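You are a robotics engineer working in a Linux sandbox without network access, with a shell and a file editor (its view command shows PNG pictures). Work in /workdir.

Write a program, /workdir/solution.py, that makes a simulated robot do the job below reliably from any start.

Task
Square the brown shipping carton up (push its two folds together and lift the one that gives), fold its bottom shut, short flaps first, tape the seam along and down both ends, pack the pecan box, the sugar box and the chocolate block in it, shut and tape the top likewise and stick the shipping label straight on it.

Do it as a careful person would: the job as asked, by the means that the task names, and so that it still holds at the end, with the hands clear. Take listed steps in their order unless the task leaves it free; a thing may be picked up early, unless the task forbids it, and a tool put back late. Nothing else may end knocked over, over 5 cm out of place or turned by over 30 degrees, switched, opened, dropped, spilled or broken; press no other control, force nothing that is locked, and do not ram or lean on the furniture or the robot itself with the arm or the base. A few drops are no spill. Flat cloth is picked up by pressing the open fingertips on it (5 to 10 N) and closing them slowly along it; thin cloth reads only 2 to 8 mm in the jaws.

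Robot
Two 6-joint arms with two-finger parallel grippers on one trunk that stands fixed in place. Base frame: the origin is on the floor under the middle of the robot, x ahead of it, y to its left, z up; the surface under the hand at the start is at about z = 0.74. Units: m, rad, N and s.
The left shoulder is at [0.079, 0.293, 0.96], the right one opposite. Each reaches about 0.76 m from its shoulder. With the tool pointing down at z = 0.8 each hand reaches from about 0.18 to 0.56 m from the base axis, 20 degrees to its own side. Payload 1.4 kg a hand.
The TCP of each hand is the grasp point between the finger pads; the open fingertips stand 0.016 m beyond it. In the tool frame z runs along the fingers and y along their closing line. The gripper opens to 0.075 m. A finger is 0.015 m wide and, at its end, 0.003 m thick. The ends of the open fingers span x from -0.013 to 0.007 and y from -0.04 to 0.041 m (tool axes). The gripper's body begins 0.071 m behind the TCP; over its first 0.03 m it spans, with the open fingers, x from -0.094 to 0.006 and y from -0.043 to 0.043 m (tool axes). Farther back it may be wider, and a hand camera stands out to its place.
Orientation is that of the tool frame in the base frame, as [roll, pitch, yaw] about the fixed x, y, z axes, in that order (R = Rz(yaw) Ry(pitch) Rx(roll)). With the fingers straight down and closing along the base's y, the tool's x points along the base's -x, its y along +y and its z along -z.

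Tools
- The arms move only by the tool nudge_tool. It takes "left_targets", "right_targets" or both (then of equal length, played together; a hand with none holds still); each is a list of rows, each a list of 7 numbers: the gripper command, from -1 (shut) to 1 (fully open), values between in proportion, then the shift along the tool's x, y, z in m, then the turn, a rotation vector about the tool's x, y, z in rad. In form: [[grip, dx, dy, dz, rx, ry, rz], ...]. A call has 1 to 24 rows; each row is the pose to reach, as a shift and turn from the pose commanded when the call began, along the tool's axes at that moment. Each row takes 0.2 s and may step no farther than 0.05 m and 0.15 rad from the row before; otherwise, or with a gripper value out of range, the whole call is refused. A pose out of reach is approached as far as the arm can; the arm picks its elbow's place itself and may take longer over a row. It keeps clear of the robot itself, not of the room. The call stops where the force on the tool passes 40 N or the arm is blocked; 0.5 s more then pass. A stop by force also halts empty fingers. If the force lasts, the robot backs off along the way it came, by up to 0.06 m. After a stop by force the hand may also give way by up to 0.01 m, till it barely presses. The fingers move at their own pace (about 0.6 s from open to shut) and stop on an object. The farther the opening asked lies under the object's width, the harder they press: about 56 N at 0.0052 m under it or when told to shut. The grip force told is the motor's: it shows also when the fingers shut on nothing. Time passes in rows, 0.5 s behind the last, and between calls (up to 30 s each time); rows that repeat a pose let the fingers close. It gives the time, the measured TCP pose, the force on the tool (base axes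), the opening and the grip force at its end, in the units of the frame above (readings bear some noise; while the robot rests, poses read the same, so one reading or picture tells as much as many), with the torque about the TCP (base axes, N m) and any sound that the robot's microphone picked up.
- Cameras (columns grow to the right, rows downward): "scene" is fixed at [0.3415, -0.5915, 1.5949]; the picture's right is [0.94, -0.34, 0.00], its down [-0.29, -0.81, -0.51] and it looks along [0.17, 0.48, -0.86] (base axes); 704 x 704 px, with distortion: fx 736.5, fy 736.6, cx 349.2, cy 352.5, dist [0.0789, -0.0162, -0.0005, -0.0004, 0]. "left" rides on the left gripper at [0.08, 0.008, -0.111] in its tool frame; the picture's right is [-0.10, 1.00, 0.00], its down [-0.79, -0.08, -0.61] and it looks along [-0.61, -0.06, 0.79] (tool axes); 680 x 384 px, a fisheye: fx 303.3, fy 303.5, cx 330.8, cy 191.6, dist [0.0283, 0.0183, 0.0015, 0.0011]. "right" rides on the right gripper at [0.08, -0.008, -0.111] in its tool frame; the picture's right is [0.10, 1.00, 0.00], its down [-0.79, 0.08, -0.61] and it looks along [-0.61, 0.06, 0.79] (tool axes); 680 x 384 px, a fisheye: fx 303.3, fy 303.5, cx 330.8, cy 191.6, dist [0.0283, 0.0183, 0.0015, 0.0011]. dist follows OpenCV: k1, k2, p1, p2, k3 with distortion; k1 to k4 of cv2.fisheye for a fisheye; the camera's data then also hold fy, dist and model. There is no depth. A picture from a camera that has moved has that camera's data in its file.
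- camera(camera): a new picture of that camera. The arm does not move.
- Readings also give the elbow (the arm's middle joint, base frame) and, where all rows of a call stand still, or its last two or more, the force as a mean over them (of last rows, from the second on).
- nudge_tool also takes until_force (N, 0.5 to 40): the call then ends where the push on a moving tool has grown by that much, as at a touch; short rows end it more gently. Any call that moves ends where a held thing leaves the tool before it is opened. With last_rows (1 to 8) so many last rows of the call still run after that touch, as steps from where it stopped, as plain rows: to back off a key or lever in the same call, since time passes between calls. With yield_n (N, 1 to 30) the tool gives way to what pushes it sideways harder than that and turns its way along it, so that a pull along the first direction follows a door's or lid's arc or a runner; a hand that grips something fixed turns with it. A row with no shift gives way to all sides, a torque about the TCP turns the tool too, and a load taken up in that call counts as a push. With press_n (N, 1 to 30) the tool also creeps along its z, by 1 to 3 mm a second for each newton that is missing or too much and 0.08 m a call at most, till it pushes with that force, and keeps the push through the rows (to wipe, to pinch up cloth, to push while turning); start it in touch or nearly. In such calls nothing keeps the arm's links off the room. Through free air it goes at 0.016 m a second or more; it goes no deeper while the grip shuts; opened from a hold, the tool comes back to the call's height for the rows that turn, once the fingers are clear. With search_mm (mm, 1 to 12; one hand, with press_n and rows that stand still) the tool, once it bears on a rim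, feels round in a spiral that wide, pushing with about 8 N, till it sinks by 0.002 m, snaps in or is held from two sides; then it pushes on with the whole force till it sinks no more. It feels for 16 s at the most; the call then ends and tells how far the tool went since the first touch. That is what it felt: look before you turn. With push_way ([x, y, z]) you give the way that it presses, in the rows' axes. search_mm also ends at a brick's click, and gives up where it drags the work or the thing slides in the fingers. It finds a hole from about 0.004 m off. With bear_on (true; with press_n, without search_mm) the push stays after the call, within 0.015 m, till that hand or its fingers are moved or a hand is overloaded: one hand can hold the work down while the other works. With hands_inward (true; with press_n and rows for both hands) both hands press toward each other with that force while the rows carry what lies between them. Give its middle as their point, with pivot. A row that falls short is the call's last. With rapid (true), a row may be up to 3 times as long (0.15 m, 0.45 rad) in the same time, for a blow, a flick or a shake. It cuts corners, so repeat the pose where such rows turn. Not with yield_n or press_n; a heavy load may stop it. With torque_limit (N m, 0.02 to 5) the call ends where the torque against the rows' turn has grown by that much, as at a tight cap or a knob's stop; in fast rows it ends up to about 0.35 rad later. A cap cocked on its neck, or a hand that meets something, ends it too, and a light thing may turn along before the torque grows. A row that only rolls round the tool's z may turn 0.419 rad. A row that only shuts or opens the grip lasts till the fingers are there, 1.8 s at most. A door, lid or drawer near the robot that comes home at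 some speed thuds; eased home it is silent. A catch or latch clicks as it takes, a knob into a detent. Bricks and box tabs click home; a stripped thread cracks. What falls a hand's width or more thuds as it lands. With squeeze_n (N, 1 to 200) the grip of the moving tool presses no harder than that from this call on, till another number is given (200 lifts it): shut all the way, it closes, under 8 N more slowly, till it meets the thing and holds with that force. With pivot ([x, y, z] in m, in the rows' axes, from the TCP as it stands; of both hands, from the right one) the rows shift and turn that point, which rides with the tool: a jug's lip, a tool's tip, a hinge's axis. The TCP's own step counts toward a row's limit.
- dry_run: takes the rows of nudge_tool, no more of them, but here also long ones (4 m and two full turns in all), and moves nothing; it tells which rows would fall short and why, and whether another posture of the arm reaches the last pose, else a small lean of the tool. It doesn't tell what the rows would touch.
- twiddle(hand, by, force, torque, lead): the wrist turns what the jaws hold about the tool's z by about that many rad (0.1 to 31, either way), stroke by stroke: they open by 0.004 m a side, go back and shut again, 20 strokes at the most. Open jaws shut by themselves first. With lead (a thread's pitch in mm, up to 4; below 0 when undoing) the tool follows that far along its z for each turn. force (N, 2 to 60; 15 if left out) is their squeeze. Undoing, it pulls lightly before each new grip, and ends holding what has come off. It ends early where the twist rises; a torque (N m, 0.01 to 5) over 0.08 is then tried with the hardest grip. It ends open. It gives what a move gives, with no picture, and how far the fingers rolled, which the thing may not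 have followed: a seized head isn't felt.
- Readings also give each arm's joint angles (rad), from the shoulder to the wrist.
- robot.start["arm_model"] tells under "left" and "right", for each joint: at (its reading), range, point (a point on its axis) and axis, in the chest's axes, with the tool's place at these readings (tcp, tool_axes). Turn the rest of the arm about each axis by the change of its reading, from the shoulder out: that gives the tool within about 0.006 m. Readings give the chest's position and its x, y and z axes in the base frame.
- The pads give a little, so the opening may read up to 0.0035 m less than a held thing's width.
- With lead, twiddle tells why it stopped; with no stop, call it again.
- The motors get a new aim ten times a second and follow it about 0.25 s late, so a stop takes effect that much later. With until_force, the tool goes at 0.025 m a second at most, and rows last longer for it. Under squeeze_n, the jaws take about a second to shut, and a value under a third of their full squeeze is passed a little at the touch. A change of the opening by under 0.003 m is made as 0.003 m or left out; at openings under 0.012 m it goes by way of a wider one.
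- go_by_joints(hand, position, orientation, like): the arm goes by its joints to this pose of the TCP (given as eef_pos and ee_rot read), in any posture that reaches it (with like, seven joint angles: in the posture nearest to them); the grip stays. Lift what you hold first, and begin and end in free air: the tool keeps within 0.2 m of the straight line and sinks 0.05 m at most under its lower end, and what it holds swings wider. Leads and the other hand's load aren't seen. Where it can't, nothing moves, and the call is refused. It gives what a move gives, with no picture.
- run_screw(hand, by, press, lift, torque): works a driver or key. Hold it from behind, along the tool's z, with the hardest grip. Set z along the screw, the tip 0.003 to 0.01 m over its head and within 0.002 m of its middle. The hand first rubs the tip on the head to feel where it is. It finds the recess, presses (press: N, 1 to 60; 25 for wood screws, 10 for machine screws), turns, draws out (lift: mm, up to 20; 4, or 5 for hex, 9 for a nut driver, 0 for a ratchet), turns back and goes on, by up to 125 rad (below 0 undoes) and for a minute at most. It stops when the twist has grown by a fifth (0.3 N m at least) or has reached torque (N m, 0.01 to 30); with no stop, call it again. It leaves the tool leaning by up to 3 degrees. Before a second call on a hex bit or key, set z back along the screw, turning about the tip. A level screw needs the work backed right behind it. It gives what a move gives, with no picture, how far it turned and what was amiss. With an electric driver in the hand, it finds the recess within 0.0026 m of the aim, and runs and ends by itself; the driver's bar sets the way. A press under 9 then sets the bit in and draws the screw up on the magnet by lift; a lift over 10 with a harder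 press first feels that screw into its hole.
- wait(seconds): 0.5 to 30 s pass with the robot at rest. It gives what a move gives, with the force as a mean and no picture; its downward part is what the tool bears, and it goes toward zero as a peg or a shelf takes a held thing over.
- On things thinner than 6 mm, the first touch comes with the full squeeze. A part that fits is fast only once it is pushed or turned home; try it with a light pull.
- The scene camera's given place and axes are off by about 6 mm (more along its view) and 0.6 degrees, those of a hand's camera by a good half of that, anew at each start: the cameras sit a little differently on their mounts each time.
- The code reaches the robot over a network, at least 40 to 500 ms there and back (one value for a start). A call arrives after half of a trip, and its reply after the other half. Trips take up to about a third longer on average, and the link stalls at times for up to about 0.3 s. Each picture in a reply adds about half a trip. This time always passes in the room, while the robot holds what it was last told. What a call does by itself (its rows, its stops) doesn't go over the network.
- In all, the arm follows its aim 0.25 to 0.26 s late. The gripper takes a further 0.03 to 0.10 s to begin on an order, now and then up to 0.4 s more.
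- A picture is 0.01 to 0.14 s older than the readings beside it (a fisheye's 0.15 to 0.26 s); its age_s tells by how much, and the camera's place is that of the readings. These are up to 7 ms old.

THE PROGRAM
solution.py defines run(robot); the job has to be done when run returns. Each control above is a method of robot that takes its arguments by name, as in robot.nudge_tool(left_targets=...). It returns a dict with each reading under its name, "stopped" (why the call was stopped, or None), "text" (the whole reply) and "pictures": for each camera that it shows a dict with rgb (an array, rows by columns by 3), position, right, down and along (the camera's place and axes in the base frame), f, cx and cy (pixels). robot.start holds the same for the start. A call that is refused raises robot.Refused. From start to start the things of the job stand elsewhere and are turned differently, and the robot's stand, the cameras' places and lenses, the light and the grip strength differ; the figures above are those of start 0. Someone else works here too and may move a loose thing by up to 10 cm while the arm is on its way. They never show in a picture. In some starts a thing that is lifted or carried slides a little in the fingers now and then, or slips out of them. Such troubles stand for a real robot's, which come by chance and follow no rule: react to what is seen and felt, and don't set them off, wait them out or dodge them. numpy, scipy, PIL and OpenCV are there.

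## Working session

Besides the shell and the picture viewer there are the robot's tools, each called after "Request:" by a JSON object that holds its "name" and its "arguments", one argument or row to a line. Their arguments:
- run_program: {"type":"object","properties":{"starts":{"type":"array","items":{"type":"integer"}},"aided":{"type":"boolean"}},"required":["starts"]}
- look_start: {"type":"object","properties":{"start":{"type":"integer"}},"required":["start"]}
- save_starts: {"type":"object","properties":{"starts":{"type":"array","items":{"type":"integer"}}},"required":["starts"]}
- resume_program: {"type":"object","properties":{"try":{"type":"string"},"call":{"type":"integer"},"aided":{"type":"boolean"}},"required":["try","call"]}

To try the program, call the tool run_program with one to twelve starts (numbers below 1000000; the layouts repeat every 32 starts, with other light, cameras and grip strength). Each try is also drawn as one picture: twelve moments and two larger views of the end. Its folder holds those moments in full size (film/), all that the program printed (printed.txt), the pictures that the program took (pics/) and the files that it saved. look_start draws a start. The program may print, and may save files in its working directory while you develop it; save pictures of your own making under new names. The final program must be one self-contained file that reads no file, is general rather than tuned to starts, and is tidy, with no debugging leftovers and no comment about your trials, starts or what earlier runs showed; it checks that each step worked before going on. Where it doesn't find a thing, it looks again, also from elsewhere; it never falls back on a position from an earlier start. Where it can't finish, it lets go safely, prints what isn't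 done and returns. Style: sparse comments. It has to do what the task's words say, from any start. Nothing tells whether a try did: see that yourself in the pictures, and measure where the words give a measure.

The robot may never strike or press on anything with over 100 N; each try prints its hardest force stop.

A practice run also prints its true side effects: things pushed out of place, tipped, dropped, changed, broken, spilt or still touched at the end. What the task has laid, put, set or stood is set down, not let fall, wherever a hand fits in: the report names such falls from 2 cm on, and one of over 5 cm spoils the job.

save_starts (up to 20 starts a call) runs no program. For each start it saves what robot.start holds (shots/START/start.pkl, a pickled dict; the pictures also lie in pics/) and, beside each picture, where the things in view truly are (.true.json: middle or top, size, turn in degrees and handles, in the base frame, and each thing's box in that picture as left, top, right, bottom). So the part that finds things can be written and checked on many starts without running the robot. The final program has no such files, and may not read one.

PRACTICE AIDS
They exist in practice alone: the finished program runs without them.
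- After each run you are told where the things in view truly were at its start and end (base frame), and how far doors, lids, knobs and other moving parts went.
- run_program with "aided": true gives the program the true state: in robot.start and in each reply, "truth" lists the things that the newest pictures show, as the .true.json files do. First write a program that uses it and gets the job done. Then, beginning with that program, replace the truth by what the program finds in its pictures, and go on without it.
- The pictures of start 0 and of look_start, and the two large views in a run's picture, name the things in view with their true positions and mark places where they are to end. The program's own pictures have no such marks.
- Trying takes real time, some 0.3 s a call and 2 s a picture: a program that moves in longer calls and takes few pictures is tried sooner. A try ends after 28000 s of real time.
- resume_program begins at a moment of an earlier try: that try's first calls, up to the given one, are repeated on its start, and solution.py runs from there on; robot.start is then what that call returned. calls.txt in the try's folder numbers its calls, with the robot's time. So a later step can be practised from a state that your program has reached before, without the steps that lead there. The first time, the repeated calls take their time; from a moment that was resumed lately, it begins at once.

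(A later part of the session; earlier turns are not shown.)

```bash
cd /workdir; cat src/g_tape.py
```

```text
# ---------------------------------------------------------------- taping

END, RIM = LENGTH / 2 + CARD + 0.012, 0.0135
POISED, WALL, TOP, ACROSS = (-END - 0.025, 0.02, 85), (1, 0, 1), (1, 1, 0), (1, 0, 0)
GUN_FACE = {'red': disc(ROLL + 0.0245 * Z, 0.037, 0.002, 12), 'warm': disc(ROLL, 0.054, 0.048, 12)}


def gun_grip(flipped, lean, along):
    """The tool's pose on the handle, in the gun's frame."""
    return vec(along, -0.017, 0.001), frame(vec(sin(lean), 0, -cos(lean)), X if flipped else -X)


TURNING_GRIP, TAPING_GRIP = gun_grip(False, 20, -0.072), gun_grip(True, 10, -0.056)


def holding(grip, g, G, force=np.zeros(3), weight=GUN_WEIGHT):
    """The command that holds the gun at (g, G) while its roller pushes with this force."""
    return loaded('right', g + G @ grip[0], G @ grip[1], (g + G @ ROLLER, force), (g + G @ GUN_MIDDLE, weight * Z))


def over_table(grip, place, up=0.0, weight=0.0):
    return holding(grip, vec(*place[:2], GUN_HEIGHT + up), Rz(place[2]), weight=weight)


def about_roll(a, b, t):
    """A place of the gun between two others, on a way that keeps its roll on a line."""
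    ra, rb, yaw = vec(*a[:2], 0) + Rz(a[2]) @ ROLL, vec(*b[:2], 0) + Rz(b[2]) @ ROLL, a[2] + wrap(b[2] - a[2]) * t
    return ra + (rb - ra) * t - Rz(yaw) @ ROLL + yaw * Z


def steady(k, force, off=0.0):
    """The left fingers on their flap, beside the tape's way."""
    return shove(k, 'left', 90, 0.025, force, off, u=0.02, tilt=40)


def gun_axes(k, tilt):
    return frame(-k.v, -k.u * cos(tilt) - Z * sin(tilt))


def carried(grip, B):
    return np.column_stack([(B[:, :3] - grip[0]) @ grip[1], B[:, 3]])


GUN_BALLS = np.vstack([balls([-0.145, -0.017, 0], [-0.03, -0.017, 0], 7, 0.02), balls([0.08, -0.02, 0], ROLLER, 3, 0.028),
                       [[*(ROLL + Rz(a) @ X * 0.03), 0.029] for a in range(0, 360, 45)]])


class Stroke:
    """Steers the gun's roller in the carton's frame, and learns on the way how the arm falls short."""

    def __init__(self, body, k, grip):
        self.body, self.k, self.grip, self.shift, self.spin = body, k, grip, np.zeros(3), np.zeros(3)

    def pose(self, u, z, tilt, along=0.0, up=0.0):
        G = rotv(self.spin) @ gun_axes(self.k, tilt)
        return holding(self.grip, self.k.at(*(vec(0, u, z) + self.shift)) - G @ ROLLER, G, along * self.k.u + up * Z)

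    def to(self, u, z, tilt, along=0.0, up=0.0, free=(1, 1, 1)):
        """Goes there, pushing along the seam and upward; free tells in which directions nothing bears on the roller."""
        self.body.go('right', self.pose(u, z, tilt, along, up), step=0.012, turn=0.06)
        p, R = self.body.pose('right')
        G = R @ self.grip[1].T
        at = self.k.R.T @ (p + G @ (ROLLER - self.grip[0]) - self.k.at(0, 0, 0))
        self.shift = np.clip(self.shift + 0.5 * (vec(0, u, z) - at) * free, -0.015, 0.015)
        self.spin = np.clip(self.spin + 0.5 * logr(gun_axes(self.k, tilt) @ G.T), -0.05, 0.05)
        self.body.log_stroke(self, (u, z, tilt, along, up), at, p - G @ self.grip[0], G)  # DEV
        return at


class Taper(Folder):
    """Works the tape gun."""

    def gun_rest(self, now):
        """Where the gun can be laid down and taken up in the taping grip."""
        P, work = lattice(KINDS['tape gun'].solid, 0.02), [box([0.44, -0.01, TABLE], [0.32, 0.32, 0.2])]
        roll = vec(*self.home[:2], 0) + Rz(self.home[2]) @ ROLL

        def cost(place):
            intrusion = min(0, distance(work, P @ Rz(place[2]).T + vec(*place[:2], 0)).min())
            return 0.03 * norm((place + Rz(place[2]) @ ROLL - roll)[:2]) + 0.0001 * abs(place[2] - 75) - 0.1 * intrusion

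        def worth(place):
            yield from (self.gap(P, about_roll(now, place, t), 'tape gun') + 0.012 for t in (1, 0.75, 0.5, 0.25))
            yield from (self.can_grip(grip, place) for grip in (TAPING_GRIP, TURNING_GRIP))

        return choose([p - Rz(p[2]) @ ROLL for p in near(roll, 0.12, 0.03, (60, 75, 90))], cost, worth, 0.022)

    def close_in(self, h, name, grasp, opening, width, squeeze_n):
        """Looks once more from just over a thing, and grips it at grasp(place); False if it was not there."""
        self.travel(h, back(grasp(self.places[name]), 0.06), opening)
        if not self.still_there(name, h):
            return False
        pose = grasp(self.places[name])
        self.settle(h, back(pose, 0.05))
        self.go(h, (pose[0] + self.aim(h)[0] - back(pose, 0.05)[0], pose[1]))
        self.jaws(h, 0, squeeze_n=squeeze_n)
        self.peek('gripped %s %.4f' % (name, self.width(h)), h)  # DEV
        if abs(self.width(h) + 0.001 - width) < 0.005:
            return True
        self.withdraw(h, 0.06, opening)
        return False

    def drag(self, h, name, top, force, turns, room):
        """Slides a thing under a fingertip, in one of the directions, to where room(place) is good."""
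        place, P = self.places[name], lattice(KINDS[name].solid, 0.02)

        def worth(shift):
            yield from (self.gap(P, place + t * shift, name) + 0.012 - 0.008 * t for t in (1, 0.6, 0.3))
            yield room(place + shift)

        shift = choose([Rz(place[2] + turn) @ X * far for turn in turns for far in (0.03, 0.05, 0.07, 0.1)], lambda shift: 0.02 * norm(shift), worth, 0.012)
        start = vec(*place[:2], TABLE) + Rz(place[2]) @ top

        def way(R):
            return [touch(h, start + 0.04 * Z, R), touch(h, start, R, -force * Z), touch(h, start + shift, R, force * (0.43 * unit(shift) - Z)),
                    touch(h, start + shift, R), touch(h, start + shift + 0.04 * Z, R)]

        poses = max((way(Rz(yaw) @ Ry(-pitch) @ DOWN) for yaw in range(-120, 121, 30) for pitch in (0, 15, 30, 45)),
                    key=lambda poses: self.ease(h, poses, (name, 'table'), 0))
        self.say('drag', name, shift, choose.most, self.ease(h, poses, (name, 'table'), 0))  # DEV
        self.travel(h, poses[0], 0)
        if self.still_there(name, h):
            self.go(h, *poses[1:], step=0.01, at_once=True)
            self.note(name, place + shift)

    def grip_gun(self, grip):
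        return self.close_in('right', 'tape gun', partial(over_table, grip), 0.056, 0.022, 200)

    def can_grip(self, grip, place):
        return self.ease('right', [over_table(grip, place, up) for up in (0, 0.06)], ('table', 'tape gun'), 0.05)

    def let_gun_go(self, grip, place):
        self.go('right', over_table(grip, place, 0.004, GUN_WEIGHT), over_table(grip, place, -0.002), step=0.01)
        self.load['right'] = EMPTY
        self.note('tape gun', place)
        self.withdraw('right', 0.07, 0.056)

    def shift_gun(self, goal):
        """Takes the gun to another place on the table, just clear of it."""
        now = self.places['tape gun']
        grip = max((TURNING_GRIP, TAPING_GRIP), key=lambda grip: self.can_grip(grip, now))
        if self.can_grip(grip, now) < -0.003:
            self.drag('right', 'tape gun', ROLL + 0.055 * Z, 13, range(0, 360, 30),
                      lambda place: max(self.can_grip(grip, place) for grip in (TURNING_GRIP, TAPING_GRIP)))
        elif self.grip_gun(grip):
            way = [about_roll(self.places['tape gun'], goal, t) for t in between(0, 1, 9)]
            way = way[:1] + list(itertools.takewhile(lambda p: margin('right', [over_table(grip, p, 0.01)]) > 0.05, way[1:]))
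            self.go('right', *(over_table(grip, p, 0.008, GUN_WEIGHT) for p in way))
            self.let_gun_go(grip, way[-1])

    def take_gun(self, pose):
        """Picks the gun up, brings it to pose(grip), and gives the grip in which it is found to sit."""
        for attempt in range(8):
            place, grip = self.find('tape gun', ['right']), TAPING_GRIP
            try:
                if self.can_grip(grip, place) < 0.007 + 0.001 * attempt * (attempt % 2):
                    self.shift_gun(self.gun_rest(place))
                elif self.grip_gun(grip):
                    self.rest = self.places['tape gun']
                    del self.world['tape gun']
                    self.load['right'] = carried(grip, GUN_BALLS)
                    self.go('right', over_table(grip, self.rest, 0.06, GUN_WEIGHT))
                    self.travel('right', pose(grip))
                    grip = self.gun_in_hand(grip)
                    if norm(logr(grip[1] @ TAPING_GRIP[1].T)) < rad(12):
                        return grip
                    self.lay_gun(grip)
            except Trouble as trouble:
                print(trouble)
                self.failed('gun', trouble)  # DEV
                self.lay_gun(grip)
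        raise Trouble('the tape gun cannot be picked up')

    def gun_in_hand(self, grip):
        p, R = self.pose('right')

        def slid(v):
            return grip[0] + v[:3], Ry(v[3]) @ grip[1]

        def shape(v):
            G = R @ slid(v)[1].T
            return {colour: placed(boxes, p - G @ slid(v)[0], G) for colour, boxes in GUN_FACE.items()}

        values, share, _ = fit([self.shoot('right')], shape, np.zeros(4), vec(0.008, 0.002, 0.003, 4), reach=(60, 40, 20, 10, 5, 3), step=0.004)
        self.say('in hand', values, share, _)  # DEV
        return slid(values) if share > 0.5 else grip

    def sight_roller(self, k, grip):
        """The carton as it stands to the roller, by the camera of the hand that holds the flaps."""
        (p, R), view = self.pose('right'), self.shoot('left')
        roller = p + R @ grip[1].T @ (ROLLER - grip[0])

        def moved(v):
            return k._replace(c=k.c + v[:3], R=k.R @ rotv(v[3:]))

        values, share, _ = fit([view], lambda v: {'warm': moved(v).plates()}, np.zeros(6), np.repeat([0.008, 0.03], 3), reach=(30, 20, 12, 6, 3), step=0.008)
        aside, found, _ = fit([view], lambda v: {'orange': [box(roller + v[0] * k.v, [0.048, 0.024, 0.024], k.R)]}, [0], [0.015], reach=(30, 15, 6, 3), step=0.005)
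        off = moved(values).R.T @ (roller + aside[0] * k.v - moved(values).c) - k.R.T @ (roller - k.c)
        self.say('sighted', off, aside, share, found)  # DEV
        return k._replace(c=k.c - k.R @ np.clip(off * (0.8, 0, 0.6), -0.02, 0.02)) if share > 0.55 and found > 0.35 else k

    def lay_gun(self, grip):
        """Lays the gun back, if the hand still has it."""
        with suppress(Slipped):
            if len(self.load['right']):
                self.travel('right', over_table(grip, self.rest, 0.06, GUN_WEIGHT))
                return self.let_gun_go(grip, self.rest)
        self.withdraw('right', 0.04, 0.06)

    def start_strip(self, stroke):
        """Presses the tape onto the far end and rolls it up to the edge; it rips off the roll once it has taken."""
        for force in (6, 9, 12):
            for off in (0.02, 0.015):
                stroke.to(-END - off, -0.046, 85)
            self.heard = ''
            for z, along, up in ((-0.046, 2, 0.3), (-0.046, force, 0.3), (-0.03, force, 0.7)):
                stroke.to(-END, z, 85, along, up, WALL)
                if along > 2 and up < 0.5: self.peek_gun(stroke.k)  # DEV
            if 'rip' in self.heard:
                for z, along in ((-0.012, force), (-0.005, 1)):
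                    stroke.to(-END, z, 85, along, 0.7, WALL)
                return force
            stroke.to(-END - 0.02, -0.03, 85)
        stroke.to(*POISED)
        raise Trouble('the tape does not take')

    def run_strip(self, stroke, force):
        """Rolls the tape along the seam, while the left hand makes way and holds its flap, and down the near end."""
        k = stroke.k
        stroke.to(-END, RIM + 0.009, 85, 0.3, 0.7, ACROSS)
        if stroke.to(-0.103, RIM + 0.006, 85, 0.7, 0.5)[1] < -0.11:
            stroke.to(-0.1, RIM + 0.012, 85, 0.7, 0.5)
        for u, down in ((-0.103, 2), (-0.103, force), (-0.09, force)):
            stroke.to(u, RIM, 85, 0.6, -down, TOP)
        self.go('left', span(k, 0, 0.04, 0, 0.015))
        self.go('left', span(k, 0.05, 0.06, 0, 0.03), opening=0)
        self.go('left', steady(k, 0, 0.02), steady(k, 15))
        felt = [stroke.to(u, RIM, np.interp(u, [-0.095, 0.1], [80, 42]), 0.7, -force, TOP)[2] for u in between(-0.07, 0.1, 6)]
        self.peek_gun(k)  # DEV
        stroke.to(0.11, RIM, 40, 0.7, -1, TOP)
        stroke.k = k._replace(c=k.c + np.clip(felt[-1] - RIM, -0.012, 0.008) * Z)
        stroke.to(END + 0.01, RIM, 40, 0.7, -0.3, ACROSS)
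        stroke.to(END + 0.008, -0.011, 40, 0.5, -0.7)
        for z, along in ((-0.011, 2), (-0.012, 6), (-0.03, 6), (-0.048, 6)):
            stroke.to(END, z, 40, -along, -0.6, WALL)
        self.peek_gun(k)  # DEV

    def cut_strip(self, stroke):
        self.heard = ''
        for tilt in range(45, 76, 5):
            stroke.to(END - 0.004, -0.048, tilt, -4, -0.5, WALL)
            if 'snap' in self.heard:
                break
        for u, z in ((END + 0.02, -0.048), (END + 0.04, -0.04), (END + 0.04, 0.05)):
            stroke.to(u, z, tilt)

    def tape(self):
        """Runs a strip up the far end, along the seam and down the near end, and cuts it."""
        k = self.carton
        grip = self.take_gun(lambda grip: Stroke(self, k, grip).pose(*POISED))
        try:
            self.approach(('left', span(k, 0, 0.03, 0, 0.065), 0.075))
            self.go('left', span(k, 0, 0.03, 0, 0.03), span(k, 0, 0.03, 15), step=0.008)
            self.peek('spanned')  # DEV
            stroke = Stroke(self, k, grip)
            stroke.to(*POISED)
            stroke.k = self.sight_roller(k._replace(upper=SHUT), grip)
            self.run_strip(stroke, self.start_strip(stroke))
            self.cut_strip(stroke)
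            self.expect(k._replace(upper=SHUT))
        finally:
            self.lay_gun(grip)
        self.go('left', steady(k, 0, 0.05))

    def taped(self):
        """Whether the last pictures show tape all along the seam and down the near end."""
        k, seen = self.carton, []
        spots = [(u, CARD / 2) for u in between(-0.1, 0.1, 9)] + [(LENGTH / 2 + CARD, z) for z in (-0.012, -0.025)]
        P = np.array([k.at(v, u, z) for v in (-0.06, 0.06, -0.005, 0.005) for u, z in spots])
        for view in self.views:
            uv = view.project(P)
            shown = view.inside(uv) & ~view.hidden(P) & (struck(view.p, P, [box(k.c, [WIDTH, LENGTH, HEIGHT - CARD], k.R)]) > 1)
            card, seam = np.where(shown, view.sample('tint', uv), np.nan).reshape(2, -1)
            if np.isfinite(card).any():
                seen.append(seam - np.nanmedian(card))
        tint = np.fmax.reduce(seen, initial=np.nan)
        self.say('taped', (np.nan_to_num(tint, nan=9.99) * 100).round().astype(int))  # DEV
        return (tint < 0.03).sum() < 2 and (tint > 0.03).sum() > 3

    def seam_spot(self):
        """Where the carton is to stand for taping."""
        def worth(place):
            k = self.carton.put(place)
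            stroke = Stroke(self, k, TAPING_GRIP)
            poses = [stroke.pose(*step) for step in (POISED, (-END - 0.02, -0.046, 85), (END, -0.05, 40), (END + 0.04, -0.04, 55))]
            far_side = lattice([box([0, -0.2, k.at(0, 0, 0.055)[2]], [0.06, 0.12, 0.11])], 0.03)
            yield self.gap(np.vstack([RING, far_side]), place, 'carton')
            yield self.ease('right', poses, ('carton', 'table', 'tape gun'), 0.022) + 0.005
            yield self.ease('left', [astride(k), span(k, 0, 0.03, 15), steady(k, 15)], ('carton', 'table'), ASTRIDE) + 0.005

        return choose(near(SEAM_PLACE, 0.06, 0.01, (0, -8, 8, -16, 16)), lambda p: norm((p - SEAM_PLACE) * (1.5, 1, 0.002)) / 8, worth, 0.015)

    def seal(self):
        if min(self.carton.upper[2:]) < 40:
            self.swivel(self.seam_spot())
            self.checkpoint('swivelled')  # DEV
            self.fold_long()
        self.checkpoint('held')  # DEV
        k = self.carton._replace(upper=AJAR)
        with self.handling(k._replace(upper=SHUT), k, flaps=(1, 1, 10, 10)):
            self.tape()
        taped = self.taped()
        self.expect(self.carton._replace(upper=SHUT if taped else AJAR))
        if 'tape gun' not in self.world:
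            with suppress(Trouble):
                self.bring_gun(self.rest, 0.05, 40)
        if not taped:
            raise Trouble('the tape does not cover the seam')

    def bring_gun(self, goal, off=0.02, turned=12):
        for _ in range(7):
            place = self.find('tape gun', ['right'])
            if norm(place[:2] - goal[:2]) < off and abs(wrap(place[2] - goal[2])) < turned:
                return
            try:
                self.shift_gun(goal)
            except Trouble as trouble:
                print(trouble)
                self.failed('gun', trouble)  # DEV
                self.withdraw('right', 0.06, 0.06)
        raise Trouble('the tape gun is not back in its place')
```

```bash
cd /workdir; cat src/f_fold.py
```

```text
# ---------------------------------------------------------------- folding

FLAT_PLACE, TUCK_PLACE, SEAM_PLACE, ROLL_PLACE = vec(0.42, 0.02, 0), vec(0.41, -0.04, 10), vec(0.45, 0, 68), vec(0.47, 0, 76)
RING = np.array([vec(0.14 * cos(a), 0.14 * sin(a), z) for a in range(0, 360, 10) for z in (TABLE + 0.01, FEEDER_TOP)])
PAD, ASTRIDE, PRISING, SLIDING = vec(0.007, 0, 0.016), 0.045, 0.016, 47
ALONG_FOLDS = 0, -0.03, 0.03
LONG_FLAP = {'left': 'far', 'right': 'near'}
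SQUEEZE = (17, 15), (22, 18), (30, 18), (38, 16), (45, 14), (48, 13), (55, 13), (65, 11.5), (75, 10), (85, 9), (95, 8.5)


def between(a, b, n):
    return np.linspace(a, b, n)


def near(place, reach, step, turns=(0,)):
    """Places round this one."""
    ticks = np.arange(-reach, reach + 1e-6, step)
    return [place + shift for shift in itertools.product(ticks, ticks, turns)]


def shifted(place, left, ahead=0.0):
    return place + Rz(place[2]) @ vec(ahead, left, 0)


def fingertip(h, place, point, tilt, force=(0, 0, 0), pitch=20, at=TIP):
    """A fingertip at a point given about the flat carton's middle."""
    G = Rz(place[2])
    return touch(h, vec(*place[:2], TABLE) + G @ point, G @ Rx(-SIDE[h] * tilt) @ Ry(-pitch) @ DOWN, G @ force, at)


def pressing(h, start, place, down, ahead=np.zeros(3), up=0.0):
    """A fingertip on this hand's half of the flat carton, at a spot that was well clear of the trunk at the start."""
    out = np.clip(0.32 - start[0] + SIDE[h] * 0.11 * sin(start[2]), 0.01, 0.08)
    return fingertip(h, place, vec(out, SIDE[h] * 0.11, 0.011 + up), 10, Rz(-place[2]) @ ahead - down * Z)


def folds(angle):
    """The left fold and the right one, once the walls have opened by this angle."""
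    left = vec(0, 0.19, CARD)
    return left, left + vec(0, -LENGTH - WIDTH * cos(angle), WIDTH * sin(angle))


def slid(place, angle, share=1.0):
    """The carton slides to the right as it opens, so that it needs no more room than it did flat."""
    return shifted(place, -share * WIDTH * (1 - cos(np.clip(angle, SLIDING, 90)) / cos(SLIDING)))


def prop(place, angle, force, up):
    """The edge of the left fingertips in the crease of their fold. At first they stand on the table as a stop."""
    A, C = folds(angle)
    push = force * unit(C - A)
    height, load = (-0.003, vec(0, min(0, 4 + push[1]), -8 * (up == 0))) if angle < SLIDING else (0.004, push * (0, 1, 0.7))
    return fingertip('left', place, A + (height + up) * Z, np.interp(angle, [55, 105], [25, 57]), load, 14, PAD - 0.003 * Y)


def prise(h, place, angle, force=0.0, down=0.0, off=0.0, up=0.0):
    """One right fingertip in the crease of its fold; it gets its height from the other, which rests on the table."""
    A, C = folds(angle)
    return prop(place, angle, force, up) if h == 'left' else fingertip(
        h, place, C + vec(0, -off, up - 0.002), 25, force * unit(A - C) - down * Z, 12, PAD + (0.003 + PRISING / 2) * Y)


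def squeeze(h, place, angle, force=0.0, off=0.0, up=0.0):
    """Once the walls have parted, the shut right fingers lie against their fold."""
    A, C = folds(angle)
    return prop(place, angle, force, up) if h == 'left' else fingertip(
        h, place, C + vec(0, -0.004 * ramp(angle, 20, 90) - off, up - 0.012), np.interp(angle, [20, 90], [7, -15]), force * unit(A - C))


def overbend(place, angle, force, up=0.0):
    slant = np.interp(angle, [105, 135], [22, 5])
    return fingertip('right', place, folds(angle)[1] + vec(0, -0.006, up - 0.006), -20, force * vec(0, sin(slant), -cos(slant)))


def pinch(k, name, angle, along, lean, roll):
    """The jaws across a flap; lean turns the fingers in the flap's plane."""
    hinge, d, n = k.flap(name, angle)
    side = k.v if name in SIDE else k.u
    z = side * sin(lean) - d * cos(lean)
    return hinge + 0.057 * d + along * side, frame(z, cross(roll * n, z))


def poke(k, h, angle, force=0.0, facing=0.0, off=0.0, r=0.056):
    """Shut fingers on this hand's short flap, r from its hinge; they push square to a flap at the angle facing."""
    hinge, d, n = k.flap(h, angle)
    R = k.R @ Ry(-15) @ Rx(-SIDE[h] * np.interp(angle, [30, 100], [35, 22])) @ DOWN
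    return touch(h, hinge + r * d + (0.004 + off) * n - 0.02 * k.v, R, -force * k.flap(h, facing)[2])


def tuck(k, h, angle, force=0.0, off=0.0):
    """Likewise, but turned to reach down into the carton."""
    hinge, d, n = k.flap(h, angle)
    s, Q, lean = SIDE[h], k.R @ Ry(-8), np.interp(angle, [50, 135], [38, 25])
    z = Q @ vec(0, -s * sin(lean), -cos(lean))
    return touch(h, hinge + 0.043 * d + (0.002 + off) * n + 0.01 * k.v, frame(z, cross(s * Q @ X, z)), -force * n, PAD)


def shove(k, h, angle, force=0.0, facing=90.0, off=0.0, ahead=np.zeros(3), r=None, u=0.065, tilt=None):
    """Shut fingers on this hand's long flap, with the seam running toward the robot."""
    hinge, d, n = k.flap(LONG_FLAP[h], angle)
    R = k.R @ Rz(-90) @ Rx(-SIDE[h] * (tilt or np.interp(angle, [30, 90], [45, 30]))) @ Ry(-20) @ DOWN
    point = hinge + (r or np.interp(angle, [0, 70], [0.054, 0.06])) * d + (0.004 + off) * n + u * k.u
    return touch(h, point, R, ahead - force * k.flap(LONG_FLAP[h], facing)[2])


def folded_to(k, name, tip):
    """The angle to which a fingertip at this point has taken a flap; nil if it has slid down to the hinge."""
    hinge, up, out = k.flap(name, 0)
    inward, high = (hinge - tip) @ out, (tip - hinge) @ up
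    return max(0, deg(np.arctan2(inward, high))) if np.hypot(inward, high) > 0.022 else 0


def astride(k, force=0.0, off=0.0, up=0.0):
    """The left fingers on both sides of their long flap: one backs it, the other holds the near short flap down."""
    point = k.at(WIDTH / 2 + CARD + off, 0.075 + 1.6 * max(0, up - 0.015), up - 0.008)
    return touch('left', point, k.R @ Rz(-90) @ Rx(-5) @ Ry(-53) @ DOWN, -force * k.v - 2 * (up == 0) * Z, TIP + ASTRIDE / 2 * Y)


def span(k, v, u, force, z=0.002):
    """The left hand's fingertips on the shut flaps; its jaws open across the seam."""
    return touch('left', k.at(v, u, z), k.R @ Rz(-90) @ Ry(-35) @ DOWN, -force * Z, PAD)


def clasp(h, place, angle, clear=0.0, force=0.0, off=0.0):
    """Level fingers on a long wall: the left tip is a pivot, and the open right jaws roll the carton about it."""
    k = carton(place, Rx(angle), SHUT, OPEN)
    slant, lean = (14, 31) if h == 'left' else (angle + 48, np.interp(angle, [0, 30, 90], [11, 7, 4]))
    n, T = SIDE[h] * k.v, Rz(place[2] - 90) @ Ry(slant)
    z = T[:, 0] * sin(lean) - n * cos(lean)
    point = k.c + clear * Z + (WIDTH / 2 + CARD + 0.002 + off) * n + 0.035 * k.u + 0.01 * k.R[:, 2]
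    return touch(h, point, frame(z, cross(-T[:, 2], z)), 0.5 * (clear > 0) * Z - force * n)


class Folder(Looker):
    """Handles the carton."""

    def both(self, pose, *steps, **options):
        """Moves both hands through pose(hand, *step)."""
        self.move({h: [pose(h, *step) for step in steps] for h in SIDE}, **options)

    def gap(self, P, place, *but):
        """How far points about a place stay from the things on the table."""
        return distance(self.boxes('table', *but), P @ Rz(place[2]).T + vec(*place[:2], 0)).min()

    def carton_spot(self, place):
        """The place nearest to this one with room for the carton to turn."""
        return choose(near(place, 0.06, 0.01), lambda p: norm((p - place) * (1.5, 1, 0)) / 8,
                      lambda p: [self.gap(RING, p, 'carton', 'flat carton')], 0.015)

    def room_at_folds(self, place):
        for pose, *steps in ((prise, (2, 0, 0, 0.03, 0.001)), (prise, (2, 0, 0, 0.03, 0.05), (10, 26)), (squeeze, (12, 0, 0.01), (60, 12), (95, 9))):
            for h in SIDE:
                yield self.ease(h, [pose(h, slid(place, step[0]), *step) for step in steps], ('table', 'flat carton', 'carton'), 0)

    def flat_spot(self, now):
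        """Where to square the carton: near the usual place, with room for it and for both hands."""
        P = lattice(KINDS['flat carton'].solid, 0.02)

        def cost(option):
            place, along = option
            return 0.04 * norm((place - FLAT_PLACE) * (1.5, 1, 0.004)) + 0.05 * abs(along) - 0.001 * (place is now)

        def worth(option):
            place, along = option
            yield place[0] - 0.388
            yield 0.007 + self.gap(P, place, 'flat carton')
            yield from self.room_at_folds(shifted(place, 0.014, along))
            yield from (0.012 + self.gap(P, p, 'flat carton') for p in between(place, now, 5)[1:4])
            yield from (self.ease(h, [pressing(h, now, place, 8, -3 * X)], ('table', 'flat carton'), 0) for h in SIDE)

        return choose(itertools.product([now, *near(FLAT_PLACE, 0.14, 0.02, (0, -10, 10, -20, 20))], ALONG_FOLDS), cost, worth, 0.012)[0]

    def drag_flat(self):
        """Slides the flat carton under two fingertips to where it can be squared."""
        place = self.find('flat carton', SIDE)
        goal = self.flat_spot(place)
        for _ in range(4):
            self.say('flat', place, '->', goal, choose.most)  # DEV
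            if norm((goal - place) * (1, 1, 0.002)) < 0.015:
                break
            for h in SIDE:
                self.travel(h, pressing(h, place, place, 0, up=0.05), 0)
            if self.still_there('flat carton', 'scene', *SIDE):
                way = {h: pressing(h, place, goal, 0)[0] - pressing(h, place, place, 0)[0] for h in SIDE}
                self.both(pressing, (place, place, 0), (place, place, 8))
                self.move({h: [pressing(h, place, p, 8, 3.5 * unit(way[h])) for p in between(place, goal, 5)] for h in SIDE}, step=0.012)
                self.move({h: [self.pose(h), back(self.pose(h), 0.05)] for h in SIDE})
            place = self.find('flat carton', SIDE)
        return place

    def push_folds(self, pose, *steps, step=0.012):
        """Takes both hands through (place, angle, force) steps; gives how much farther apart they are than the folds would be."""
        self.both(pose, *steps, step=step, at_once=True)
        spare = norm(self.tip('left') - self.tip('right')) - norm(np.subtract(*folds(steps[-1][1])))
        self.peek('push %s spare %d lag %s' % (steps[-1][1:], spare * 1e3, [round(norm(self.sent[h][0] - self.read(h)[0]) * 1e3) for h in SIDE]))  # DEV
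        if spare < -0.04 and steps[-1][1] < SLIDING:
            raise Trouble('a fingertip has slid off its fold')
        return spare

    def part_walls(self, place):
        """Pushes the flat carton's folds together and lifts the right one."""
        self.approach(*((h, prise(h, place, 2, 0, 0, 0.03, 0.05), opening) for h, opening in (('left', 0), ('right', PRISING))))
        self.both(prise, (place, 2, 0, 0, 0.03, 0.018))
        self.both(prise, (place, 2, 0, 5, 0.03), step=0.005)
        self.both(prise, (place, 2, 0, 3, 0.03), (place, 2, 2, 3), (place, 2, 8, 3), step=0.003)
        shut = self.push_folds(prise, (place, 7, 14), (place, 7, 17))
        spare = self.push_folds(prise, *((place, *step) for step in ((8, 22), (9, 27), (12, 27), (22, 22), (33, 18))), step=0.009)
        self.both(prise, (place, 20, 12), (place, 12, 5), (place, 12, 0, 0, 0.02))
        if spare > shut + 0.008:
            raise Trouble('the folds do not give')
        self.jaws('right', 0)

    def bend_over(self, place):
        """Holds the walls well past upright, so that they spring back to square."""
        tip = (self.tip('right') - vec(*place[:2], TABLE)) @ Rz(place[2])
        angle = 180 - deg(np.arcsin(np.clip((tip[2] + 0.008) / WIDTH, 0.8, 0.96)))
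        place = shifted(place, tip[1] + 0.006 - folds(angle)[1][1])
        self.go('right', overbend(place, angle, 8))
        self.withdraw('left', 0.1, aside=0.055 * Rz(place[2]) @ Y)
        self.go('right', *(overbend(place, a, 10) for a in between(angle, 139, 4)[1:]))
        self.wait(15)
        self.peek('over %d' % angle)  # DEV
        self.go('right', *(overbend(place, *step) for step in ((110, 5), (90, 0, 0.005), (75, 0, 0.04))))

    def square(self):
        angle = 90 + self.carton.skew if self.carton else 0
        flat, angle = angle < 8.5, max(angle, 12)
        if flat:
            if self.carton:
                self.note('flat carton', self.carton.place)
                del self.world['carton']
            self.carton = None
            place = self.drag_flat()
            del self.world['flat carton']
            self.expect(carton(place, LYING, OPEN, OPEN)._replace(skew=-88.0).put(place))
        place, share = shifted(self.carton.place, 0.014 + WIDTH / 2 * (cos(90 + self.carton.skew) - 1)), np.interp(angle, [15, 35], [1, 0])
        outcomes = [self.carton._replace(skew=float(a - 90)).put(shifted(slid(place, a + 30, share), WIDTH / 2 * (1 - cos(a)))) for a in (90, 65, 40, 10)]
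        place = shifted(place, 0, choose(ALONG_FOLDS, lambda a: 0.05 * abs(a), lambda a: self.room_at_folds(shifted(place, 0, a)), 0.012))
        self.say('at folds', place, choose.most)  # DEV
        with self.handling(*outcomes, skew=12):
            if flat:
                self.part_walls(place)
            else:
                self.approach(*((h, squeeze(h, place, angle, 0, 0.03, 0.06), 0) for h in SIDE))
                self.both(squeeze, (place, angle, 0, 0.03, 0.018), (place, angle, 0, 0.03), step=0.008)
            self.both(squeeze, (place, angle, 0, 0.012), (place, angle, 3), step=0.008)
            self.peek('seated')  # DEV
            for low, high in ((0, SLIDING), (SLIDING, 80), (80, 100)):
                steps = [(slid(place, a, share), a, min(force, 3 + 2.5 * (a - angle))) for a, force in SQUEEZE if max(low, angle) < a < high]
                if steps and self.push_folds(squeeze, *steps, step=0.009) > 0.035:
                    raise Trouble('the folds do not give')
            self.bend_over(place)
        if not -2.5 < self.carton.skew < 8:
            raise Trouble('the carton is not square')

    def lug(self, h, poses):
        """Pinches a flap at the first pose, and takes the carton through the others."""
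        self.approach((h, back(poses[0], 0.055), 0.05))
        self.go(h, poses[0])
        self.jaws(h, 0, squeeze_n=200)
        if not 0.001 < self.width(h) < 0.008:
            raise Trouble('no flap came between the fingers')
        self.go(h, *poses[1:])
        self.peek('lugged')  # DEV
        self.withdraw(h, 0.06, 0.05)

    def best_grasp(self, options):
        """Of (handicap, hand, poses) the hand and the poses that suit the arm best."""
        def whole(poses):
            return [back(poses[0], 0.055), *poses, back(poses[-1], 0.035)]

        return choose(options, lambda o: 0.01 * (o[0] - min(0.35, margin(o[1], whole(o[2])))),
                      lambda o: [self.ease(o[1], whole(o[2]), ('carton', 'table'), 0.03)], 0.005)[1:]

    def swivel(self, place):
        """Drags the standing carton by a long flap to a place, unless it is there."""
        for _ in range(4):
            k = self.carton
            if norm((k.place - place) * (1, 1, 0.003)) < 0.025:
                return
            way = [k.put(p) for p in between(k.place, place, 5)]
            with self.handling(way[-1], k):
                self.lug(*self.best_grasp(
                    (0.005 * abs(flex) + abs(along) + 0.001 * abs(lean), h, [pinch(s, name, flex, along, lean, roll) for s in way])
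                    for h, name, along, lean, flex, roll in itertools.product(
                        SIDE, ('near', 'far'), (-0.05, 0, 0.05), (-40, -20, 0, 20, 40), (0, -12), (1, -1))))

    def stand_up(self):
        """Lifts the lying carton by its uppermost bottom flap, and sets it down on its top flaps."""
        k = self.carton._replace(skew=0.0)
        goal = self.carton_spot(TUCK_PLACE)

        def way(s, lean, swing, dip, flex):
            places = [k.place + (goal - k.place) * vec(t, t, 0) + ramp(t, 0.3, 1) * (s * swing - k.place[2]) * Z for t in between(0, 1, 8)]
            steps = [(k.put(p, Ry(84 * t - 84), 0.018), -7) for p, t in zip(places, between(0, 1, 8))]
            steps += [(k.put(places[-1], STANDING, -0.002), 0), (k.put(goal, STANDING), flex)]
            first = pinch(k, 'far', 0, 0, -s * lean, s)[0], pinch(k, 'far', -dip, 0, -s * lean, s)[1]
            return [first, *(pinch(c, 'far', angle, 0, -s * lean, s) for c, angle in steps)]

        options = [(0.002 * abs(lean - 35) + 0.002 * abs(s * swing - goal[2]) + 0.004 * (dip + flex), h, way(s, lean, swing, dip, flex))
                   for (h, s), lean, swing, dip, flex in itertools.product(SIDE.items(), (30, 40, 50), (10, 20, 30), (15, 25), (0, 8))]
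        with self.handling(k.put(goal, STANDING), k, skew=6):
            self.lug(*self.best_grasp(options))
        if self.carton.R[2, 2] < 0.5:
            raise Trouble('the carton still lies on its side')

    def press_flap(self, h, name, pose, counter):
        """Pushes a flap down, always a little ahead of where it has got to, while the other hand holds against that."""
        k, other, extra = self.carton, OTHER[h], 0
        out, rest, full = k.flap(name, 0)[2], max(0, k.upper[FLAPS.index(name)]), 5.5 if name in SIDE else 8.5
        angle = np.clip(rest - 10, 0, 45)
        self.move({h: [pose(k, h, angle)], other: [counter(0)]}, step=0.01)
        start = self.tip(other)
        for _ in range(14):
            now = k._replace(c=k.c + min(0, (self.tip(other) - start) @ out) * out)
            reached = min(angle + 5, folded_to(now, name, self.tip(h)))
            self.say('shoved %d %d' % (angle, reached), 'r', norm(((self.tip(h) - now.flap(name, 0)[0]) @ k.R)[[int(name in SIDE), 2]]), 'slid', norm(now.c - k.c), extra, quiet=True)  # DEV
            if angle == 90 and reached > 72:
                self.move({h: [pose(now, h, 90, full + 4, 90)], other: [counter(0)]}, step=0.01)
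                upper = tuple(55 if flap == name else old for flap, old in zip(FLAPS, k.upper))
                return self.expect(now._replace(upper=upper))
            extra = min(6, extra + 3) if reached < angle - 18 else extra * (reached < 55)
            if extra: self.peek('stiff')  # DEV
            angle = min(90, reached + 24)
            force = full * ramp(angle, rest, 24 + 1.25 * rest) + extra
            self.move({h: [pose(now, h, angle, force, reached)], other: [counter(force * cos(reached + 10))]}, step=0.01)
        raise Trouble('a flap does not go down')

    def note_flaps(self, before, tips):
        """The short flaps spring back by some 45 degrees from where the fingertips have taken them."""
        k = self.carton
        angles = [np.clip(folded_to(k, h, tips[h]) - 45, old, 90) if tips else old for h, old in zip(SIDE, before.upper)]
        self.say('flaps', np.round(angles))  # DEV
        self.expect(k._replace(upper=(*angles, *k.upper[2:])))

    def poke_flaps(self):
        k, tips = self.carton, {}
        with self.handling(k._replace(upper=(50, 50, 0, 0), skew=0.0), k, flaps=(15, 15, 3, 3)):
            self.approach(*((h, poke(k, h, 0, off=0.03), 0) for h in SIDE))
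            self.both(partial(poke, k), (5, 1), (10, 2.5), (20, 4), (35, 4.5, 12), (65, 4.5, 45), (95, 4, 85), step=0.012)
            self.wait(3)
            self.peek('poked')  # DEV
            tips = {h: self.tip(h) for h in SIDE}
            self.both(partial(poke, k), (70,), (45, 0, 0, 0.01), (20, 0, 0, 0.04))
        self.note_flaps(k, tips)

    def poke_flap(self, h):
        """Folds the one short flap that still stands, with the other hand behind the opposite wall."""
        k, other = self.carton, OTHER[h]
        with self.handling():
            self.approach((h, poke(k, h, 0, off=0.03), 0), (other, poke(k, other, 0, off=0.03, r=-0.012), 0))
            self.press_flap(h, h, poke, partial(poke, k, other, 0, r=-0.012))
            self.wait(3)
            self.move({h: [poke(self.carton, h, 70), poke(self.carton, h, 35, off=0.03)], other: [poke(k, other, 0, off=0.04, r=0.01)]})

    def tuck_flaps(self):
        k, angles, tips = self.carton, dict.fromkeys(SIDE, 138), {}
        with self.handling(k._replace(upper=TUCKED), k, flaps=(10, 10, 3, 3)):
            self.approach(*((h, tuck(k, h, 45, off=0.035), 0) for h in SIDE))
            self.both(partial(tuck, k), (50,), (90, 4), (115, 5), (138, 6), step=0.012)
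            for _ in range(3):
                angles = {h: min(165, angles[h] + 0.8 * (147 - max(110, folded_to(k, h, self.tip(h, PAD))))) for h in SIDE}
                self.move({h: [tuck(k, h, angles[h], 6)] for h in SIDE}, step=0.008)
            self.wait(15)
            self.peek('tucked %d %d' % tuple(angles.values()))  # DEV
            tips = {h: self.tip(h, PAD) for h in SIDE}
            self.both(partial(tuck, k), (110,), (80,), (50, 0, 0.03))
        self.note_flaps(k, tips)

    def fold_short(self):
        """Folds both short flaps in, so far that they stay level once they have sprung back."""
        self.swivel(self.carton_spot(TUCK_PLACE))
        if max(self.carton.upper[:2]) < 30:
            self.poke_flaps()
        for h, angle in zip(SIDE, self.carton.upper):
            if angle < 30:
                self.poke_flap(h)
        if min(self.carton.upper[:2]) > 30:
            self.tuck_flaps()
        if min(self.carton.upper[:2]) < 70:
            raise Trouble('a short flap has not stayed down')

    def fold_long(self):
        """Folds the long flaps down one by one, each against the other hand, and lets them spring half open."""
        k = self.carton
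        with self.handling(flaps=(1, 1, 10, 10)):
            self.approach(('left', astride(k, off=0.02, up=0.05), ASTRIDE))
            self.go('left', astride(k, off=0.02, up=0.025), astride(k, off=0.01))
            self.travel('right', shove(k, 'right', 0, off=0.03), 0)
            self.press_flap('right', 'near', shove, partial(astride, k))
            k = self.carton
            self.go('left', astride(k, off=0.02), astride(k, off=0.02, up=0.05))
            self.travel('left', shove(k, 'left', 0, off=0.03), 0)
            self.press_flap('left', 'far', shove, lambda force: shove(k, 'right', 90, 10 + 0.8 * force, ahead=0.7 * force * k.v))
            self.wait(12)
            self.both(partial(shove, self.carton), (70,), (45, 0, 0, 0.015))
        if min(self.carton.upper[2:]) < 40:
            raise Trouble('a long flap is not folded')

    def roll_on_end(self):
        """Lifts the carton between both hands, and rolls it forward by a quarter turn."""
        k, force = self.carton, 7
        goal = self.carton_spot(ROLL_PLACE)
        with self.handling(carton(goal - vec(0.02, 0, 0), ON_END, OPEN, SHUT), k.put(goal)):
            self.approach(*((h, clasp(h, k.place, 0, off=0.03), opening) for h, opening in (('left', 0), ('right', 0.068))))
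            self.both(clasp, (k.place, 0), (k.place, 0, 0, force), (goal, 0, 0.008, force), step=0.01, turn=0.06)
            self.both(clasp, *((goal, angle, 0.012, force) for angle in between(7.5, 90, 12)), step=0.012, turn=0.07)
            self.peek('rolled')  # DEV
            self.both(clasp, (goal, 90, -0.004, force), (goal, 90, -0.002), (goal, 90, 0, 0, 0.03), step=0.008)

    def roll_upright(self):
        """Lifts the carton by its uppermost top flap, so that it swings upright."""
        k = self.carton
        goal = self.carton_spot(TUCK_PLACE)

        def way(lean):
            steps = [(k.put(k.place + (goal - k.place) * vec(t, t, ramp(t, 0.3, 1)), Rx(90 * t - 90), 0.015), 18 * t) for t in between(0, 1, 7)]
            steps += [(k.put(goal, STANDING), 8), (k.put(goal, STANDING, -0.001), 0)]
            return [pinch(k, 'right', 0, 0, lean, -1),
                    *(loaded('right', *pinch(s, 'right', a, 0, lean, -1), (s.c, 1.2 * Z)) for s, a in steps)]

        with self.handling(k.put(goal, STANDING), k):
            self.lug(*self.best_grasp([(0.004 * abs(lean - 22), 'right', way(lean)) for lean in (12, 22, 32)]))

    def turn_over(self):
        if self.carton.lower == OPEN:
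            self.roll_on_end()
        if self.carton.lower == SHUT and self.carton.R[2, 2] < 0.5:
            self.roll_upright()
        if self.carton.lower == OPEN or self.carton.R[2, 2] < 0.5:
            raise Trouble('the carton is not upright')
```

```bash
cd /workdir; cat src/d_body.py; cat src/x_job.py
```

```text
# ---------------------------------------------------------------- moving

EMPTY = np.zeros((0, 4))
FRICTION = vec(0.3, 0.5, 0.5, 0.06, 0.04, 0.04)
JOINT_REACH = vec(0.45, 0.45, 0.35, 0.25, 0.2, 0.1)


class Slipped(Trouble):
    """What a hand held has left it."""


def margin(h, poses):
    return min(ik(h, *pose)[1] for pose in poses)


def choose(options, cost, worth, enough):
    """The option of the most worth less cost; its worth is the least of the figures that worth(option) gives, and enough at most."""
    best, most = None, -np.inf
    for price, option in sorted(((cost(option), option) for option in options), key=lambda pair: pair[0]):
        if enough - price <= most:
            break
        value = enough
        for figure in worth(option):
            value = min(value, figure)
            if value - price <= most:
                break
        else:
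            best, most = option, value - price
    choose.most = most  # DEV
    return best


def find_way(q0, q1, room, want):
    """Joint angles by which to pass from q0 to q1 so that room(q) stays over want, or over what the ends have."""
    ends = [(q, room(q) - 0.003) for q in (q0, q1)]

    def span(a, b):
        return norm((a - b) * JOINT_REACH)

    def free(a, b):
        n = int(span(a, b) / 0.015) + 1
        between = (a + (b - a) * i / n for i in sorted(range(1, n + 1), key=lambda i: -(i & -i)))
        return all(room(q) > min(want, *(gap + 0.15 * span(q, end) for end, gap in ends)) for q in between)

    if free(q0, q1):
        return [q1]
    rng, trees = np.random.default_rng(0), [[[q0]], [[q1]]]
    for turn in range(1500):
        this, that = trees[turn % 2], trees[1 - turn % 2]
        aim = np.clip(q0 + (q1 - q0) * rng.random() + rng.normal(size=6) * 0.45, LOW + 0.15, HIGH - 0.15)
        branch = min(this, key=lambda way: span(way[-1], aim))
        q = branch[-1] + (aim - branch[-1]) * min(1, rng.choice([0.04, 0.15]) / span(branch[-1], aim))
        if q[2] < 0.45 or not free(branch[-1], q):
            continue
        this.append(branch + [q])
        rest = min(that, key=lambda way: span(way[-1], q))
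        if free(q, rest[-1]):
            way, short, i = (this[-1] + rest[::-1])[::1 - 2 * (turn % 2)], [], 0
            while i < len(way) - 1:
                i = next(j for j in range(len(way) - 1, i, -1) if j == i + 1 or free(way[i], way[j]))
                short.append(way[i])
            return short
    return None


class Body:
    """Moves the arms in true poses, round what is known to be in the way."""

    def __init__(self, robot):
        self.robot, self.rig, self.reply, self.heard = robot, Rig(), robot.start, ''
        self.sent = {h: self.read(h) for h in SIDE}
        self.opening = {h: self.width(h) for h in SIDE}
        self.load = dict.fromkeys(SIDE, EMPTY)
        self.world = {'table': [box([0.77, 0, TABLE - 0.05], [1.2, 2, 0.1])]}

    def read(self, h):
        return vec(*self.reply[h + '_eef_pos']), Rotation.from_euler('xyz', self.reply[h + '_ee_rot']).as_matrix()

    def pose(self, h):
        return fk(h, self.rig.joints(h, self.read(h)))

    def aim(self, h):
        return fk(h, self.rig.joints(h, self.sent[h]))

    def tip(self, h, at=TIP):
        p, R = self.pose(h)
        return p + R @ at

    def width(self, h):
        return self.reply[h + '_width']

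    def push(self, h, point, *known):
        """The force that the arm exerts at this point, from how far its joints trail their aim."""
        q = ik(h, *self.read(h))[0]
        spare = (ik(h, *self.sent[h])[0] - q) * STIFFNESS - sum(torques(h, q, *load) for load in known)
        return np.linalg.lstsq(np.column_stack([torques(h, q, point, e) / FRICTION for e in np.eye(3)]), spare / FRICTION, rcond=None)[0]

    def wait(self, seconds):
        self.reply = self.robot.wait(seconds=seconds)

    def rows(self, ways, step, turn):
        """The poses of both hands in steps, as the robot has to read them."""
        rows, at = {h: [] for h in ways}, {h: self.aim(h) for h in ways}
        for i in range(max(map(len, ways.values()))):
            to = {h: way[min(i, len(way) - 1)] for h, way in ways.items()}
            spin = {h: logr(to[h][1] @ at[h][1].T) for h in ways}
            n = int(max(max(norm(to[h][0] - at[h][0]) / step, norm(spin[h]) / turn) for h in ways) - 1e-6) + 1
            for h, (p, R) in at.items():
                poses = [(p + (to[h][0] - p) * t, rotv(spin[h] * t) @ R) for t in np.arange(1, n + 1) / n]
                if margin(h, poses) < -0.12:
                    raise Trouble(f'the {h} hand cannot reach {to[h][0].round(2)}')
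                rows[h] += [self.rig.reading(h, pose) for pose in poses]
            at = to
        return rows

    def move(self, ways, step=0.015, turn=0.1, opening=None, at_once=False, **options):
        """Takes each hand through its list of poses; the jaws go to their new opening along the way.

        A hard push has to pass within one call (at_once): an arm that ends a call far behind its aim counts as blocked.
        """
        rows, before = self.rows(ways, step, turn), dict(self.opening)
        total = max(map(len, rows.values()))
        if at_once and total > 24 and step < 0.04:
            return self.move(ways, 1.1 * step, min(0.14, 1.1 * turn), opening, at_once, **options)
        for part in np.array_split(np.arange(total), -(-total // 24)):
            targets = {}
            for h in ways:
                (p, R), widths = self.sent[h], np.linspace(before[h], (opening or before).get(h, before[h]), total + 1)[1:]
                targets[h + '_targets'] = [vec(np.clip(widths[i] / 0.0375 - 1, -1, 1), *R.T @ (rows[h][i][0] - p),
                                               *logr(R.T @ rows[h][i][1])).tolist() for i in part]
                self.opening[h] = widths[part[-1]]
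            self.reply = self.robot.nudge_tool(**targets, **options)
            self.heard += str(self.reply.get('heard') or '')
            self.sent.update({h: rows[h][part[-1]] for h in ways})
            why = self.reply['stopped'] or next((text for key, text in self.reply.items() if 'out of reach' in key), None)
            if why:
                idle = {h: [self.aim(h)] for h in SIDE if h not in ways and self.reply['stopped']}
                self.sent = {h: self.read(h) if h in ways or h in idle else self.sent[h] for h in SIDE}
                if any(norm(self.aim(h)[0] - way[0][0]) > 0.01 for h, way in idle.items()):
                    self.move({**{h: [self.aim(h)] for h in ways}, **idle})
                if 'left the tool' in str(why):
                    self.load = dict.fromkeys(SIDE, EMPTY)
                    raise Slipped(why)
                raise Trouble(why)

    def go(self, h, *poses, opening=None, **options):
        self.move({h: poses}, opening=None if opening is None else {h: opening}, **options)

    def jaws(self, h, opening, **options):
        self.go(h, self.aim(h), opening=opening, **options)

    def settle(self, h, pose):
        """Goes to a pose through free air, and makes up for most of what the joints' friction leaves."""
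        self.go(h, pose)
        for _ in range(2):
            short = pose[0] - self.pose(h)[0]
            if norm(short) > 0.002:
                self.go(h, (self.aim(h)[0] + 0.7 * np.clip(short, -0.008, 0.008), pose[1]))

    def shape(self, h, width=None):
        return np.vstack([hand_balls(self.width(h) if width is None else width), self.load[h]])

    def boxes(self, *but):
        return [b for name, boxes in self.world.items() if name not in but for b in boxes]

    def room(self, h, but=(), width=None, alone=False):
        """A function of the joint angles: how far this arm stays from everything else."""
        hand, boxes, o = self.shape(h, width), self.boxes(*but), OTHER[h]
        other = arm_balls(o, ik(o, *self.pose(o))[0], self.shape(o))

        def gap(q):
            B = arm_balls(h, q, hand)
            trunk = (distance(TRUNK, B[:len(hand), :3]) - B[:len(hand), 3]).min()
            return min((distance(boxes, B[:, :3]) - B[:, 3]).min(), 1 if alone else apart(B, other), trunk, 5 * trunk)
        return gap

    def ease(self, h, poses, but=(), width=None):
        """One figure, in m, for how well poses keep off things and off the joints' limits."""
        solved = [ik(h, *pose) for pose in poses]
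        least = 0.1 * (min(m for _, m in solved) - 0.03)
        if least < 0:
            return least - 0.05
        room = self.room(h, but, width, alone=True)
        return min(least, *(room(q) for q, _ in solved))

    def travel(self, h, pose, opening=None):
        """Takes a hand to a pose by a free way."""
        if opening is not None and abs(opening - self.opening[h]) > 0.003:
            self.jaws(h, opening)
        q0, (q1, spare), room = ik(h, *self.aim(h))[0], ik(h, *pose), self.room(h)
        if norm((q1 - q0) * JOINT_REACH) < 0.002:
            return
        way = spare > 0 and (find_way(q0, q1, room, 0.03) or find_way(q0, q1, room, 0.01))
        if not way:
            raise Trouble(f'the {h} hand has no free way to {pose[0].round(2)}')
        poses = [self.aim(h)]
        for a, b in zip([q0] + way, way):
            fine = [fk(h, q) for q in np.linspace(a, b, int(np.abs(b - a).max() / 0.01) + 2)]
            for this, (p, R) in zip(fine, fine[1:]):
                if norm(p - poses[-1][0]) > 0.04 or norm(logr(R @ poses[-1][1].T)) > 0.135:
                    poses.append(this)
            poses.append(fine[-1])
        self.go(h, *poses[1:], step=0.045, turn=0.14)
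        self.arrive(h, 0.07 if len(self.load[h]) else 0.016)

    def arrive(self, h, within):
        """Lets the arm come to rest; if it stays off its aim, that is given to it anew."""
        def off():
            return norm(self.read(h)[0] - self.sent[h][0])

        if off() > within / 2:
            self.log_off(h, off())  # DEV
            self.wait(0.5)
        if off() > within:
            self.log_off(h, off(), True)  # DEV
            with suppress(self.robot.Refused):
                self.reply = self.robot.go_by_joints(hand=h, position=self.sent[h][0].tolist(), like=list(self.reply[h + '_joint angles']),
                                                     orientation=Rotation.from_matrix(self.sent[h][1]).as_euler('xyz').tolist())
            self.log_off(h, off(), True)  # DEV
            if self.reply['stopped']:
                self.sent = {h: self.read(h) for h in SIDE}
            if self.reply['stopped'] or off() > within + 0.025:
                raise Trouble(f'the {h} hand does not get to its place')

    def withdraw(self, h, by=0.05, opening=None, aside=np.zeros(3)):
        """Lets off the push and backs the hand away along its fingers."""
        if opening is not None:
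            self.go(h, self.pose(h))
            self.jaws(h, opening)
        p, R = self.pose(h)
        ends = (back((p + share * aside, R), share * by) for share in (1, 0.75, 0.5))
        self.go(h, next((end for end in ends if margin(h, [end]) > 0), (p, R)), step=0.02)

    def let_go(self):
        """Lets off all push at once, opens the jaws if they hold something, and backs both hands away."""
        with suppress(Trouble):
            self.move({h: [self.pose(h)] for h in SIDE})
        for h in SIDE:
            with suppress(Trouble):
                self.load[h] = EMPTY
                self.withdraw(h, 0.06, max(self.opening[h], self.width(h) + 0.015) if self.width(h) > 0.001 else 0)

# ---------------------------------------------------------------- the job

class Job(Labeller):

    def survey(self):
        self.calibrate()
        self.home = self.places['tape gun']
        self.nearest = min(self.places[name][0] for name in GOODS)

    def steps(self):
        return [('find the things', self.survey),
                ('square the carton up', self.square),
                ('stand it bottom up', self.stand_up),
                ("fold the bottom's short flaps", self.fold_short),
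                ('shut and tape the bottom', self.seal),
                ('turn the carton over', self.turn_over),
                *((f'pack the {name}', partial(self.pack, name)) for name in GOODS),
                ("fold the top's short flaps", self.fold_short),
                ('shut and tape the top', self.seal),
                ('stick the label on', self.label),
                ('put the tape gun back', lambda: self.bring_gun(self.home))]

    def work(self):
        steps = self.steps()
        for i, (name, step) in enumerate(steps):
            if self.skip(i): continue  # DEV
            for _ in range(6):
                try:
                    step()
                    break
                except Trouble as trouble:
                    print(f'{name}: {trouble}')
                    self.failed(name, trouble)  # DEV
                    self.let_go()
            else:
                print('Not done:', '; '.join(name for name, _ in steps[i:]))
                return


def run(robot):
    return develop(robot)  # DEV
    Job(robot).work()
```

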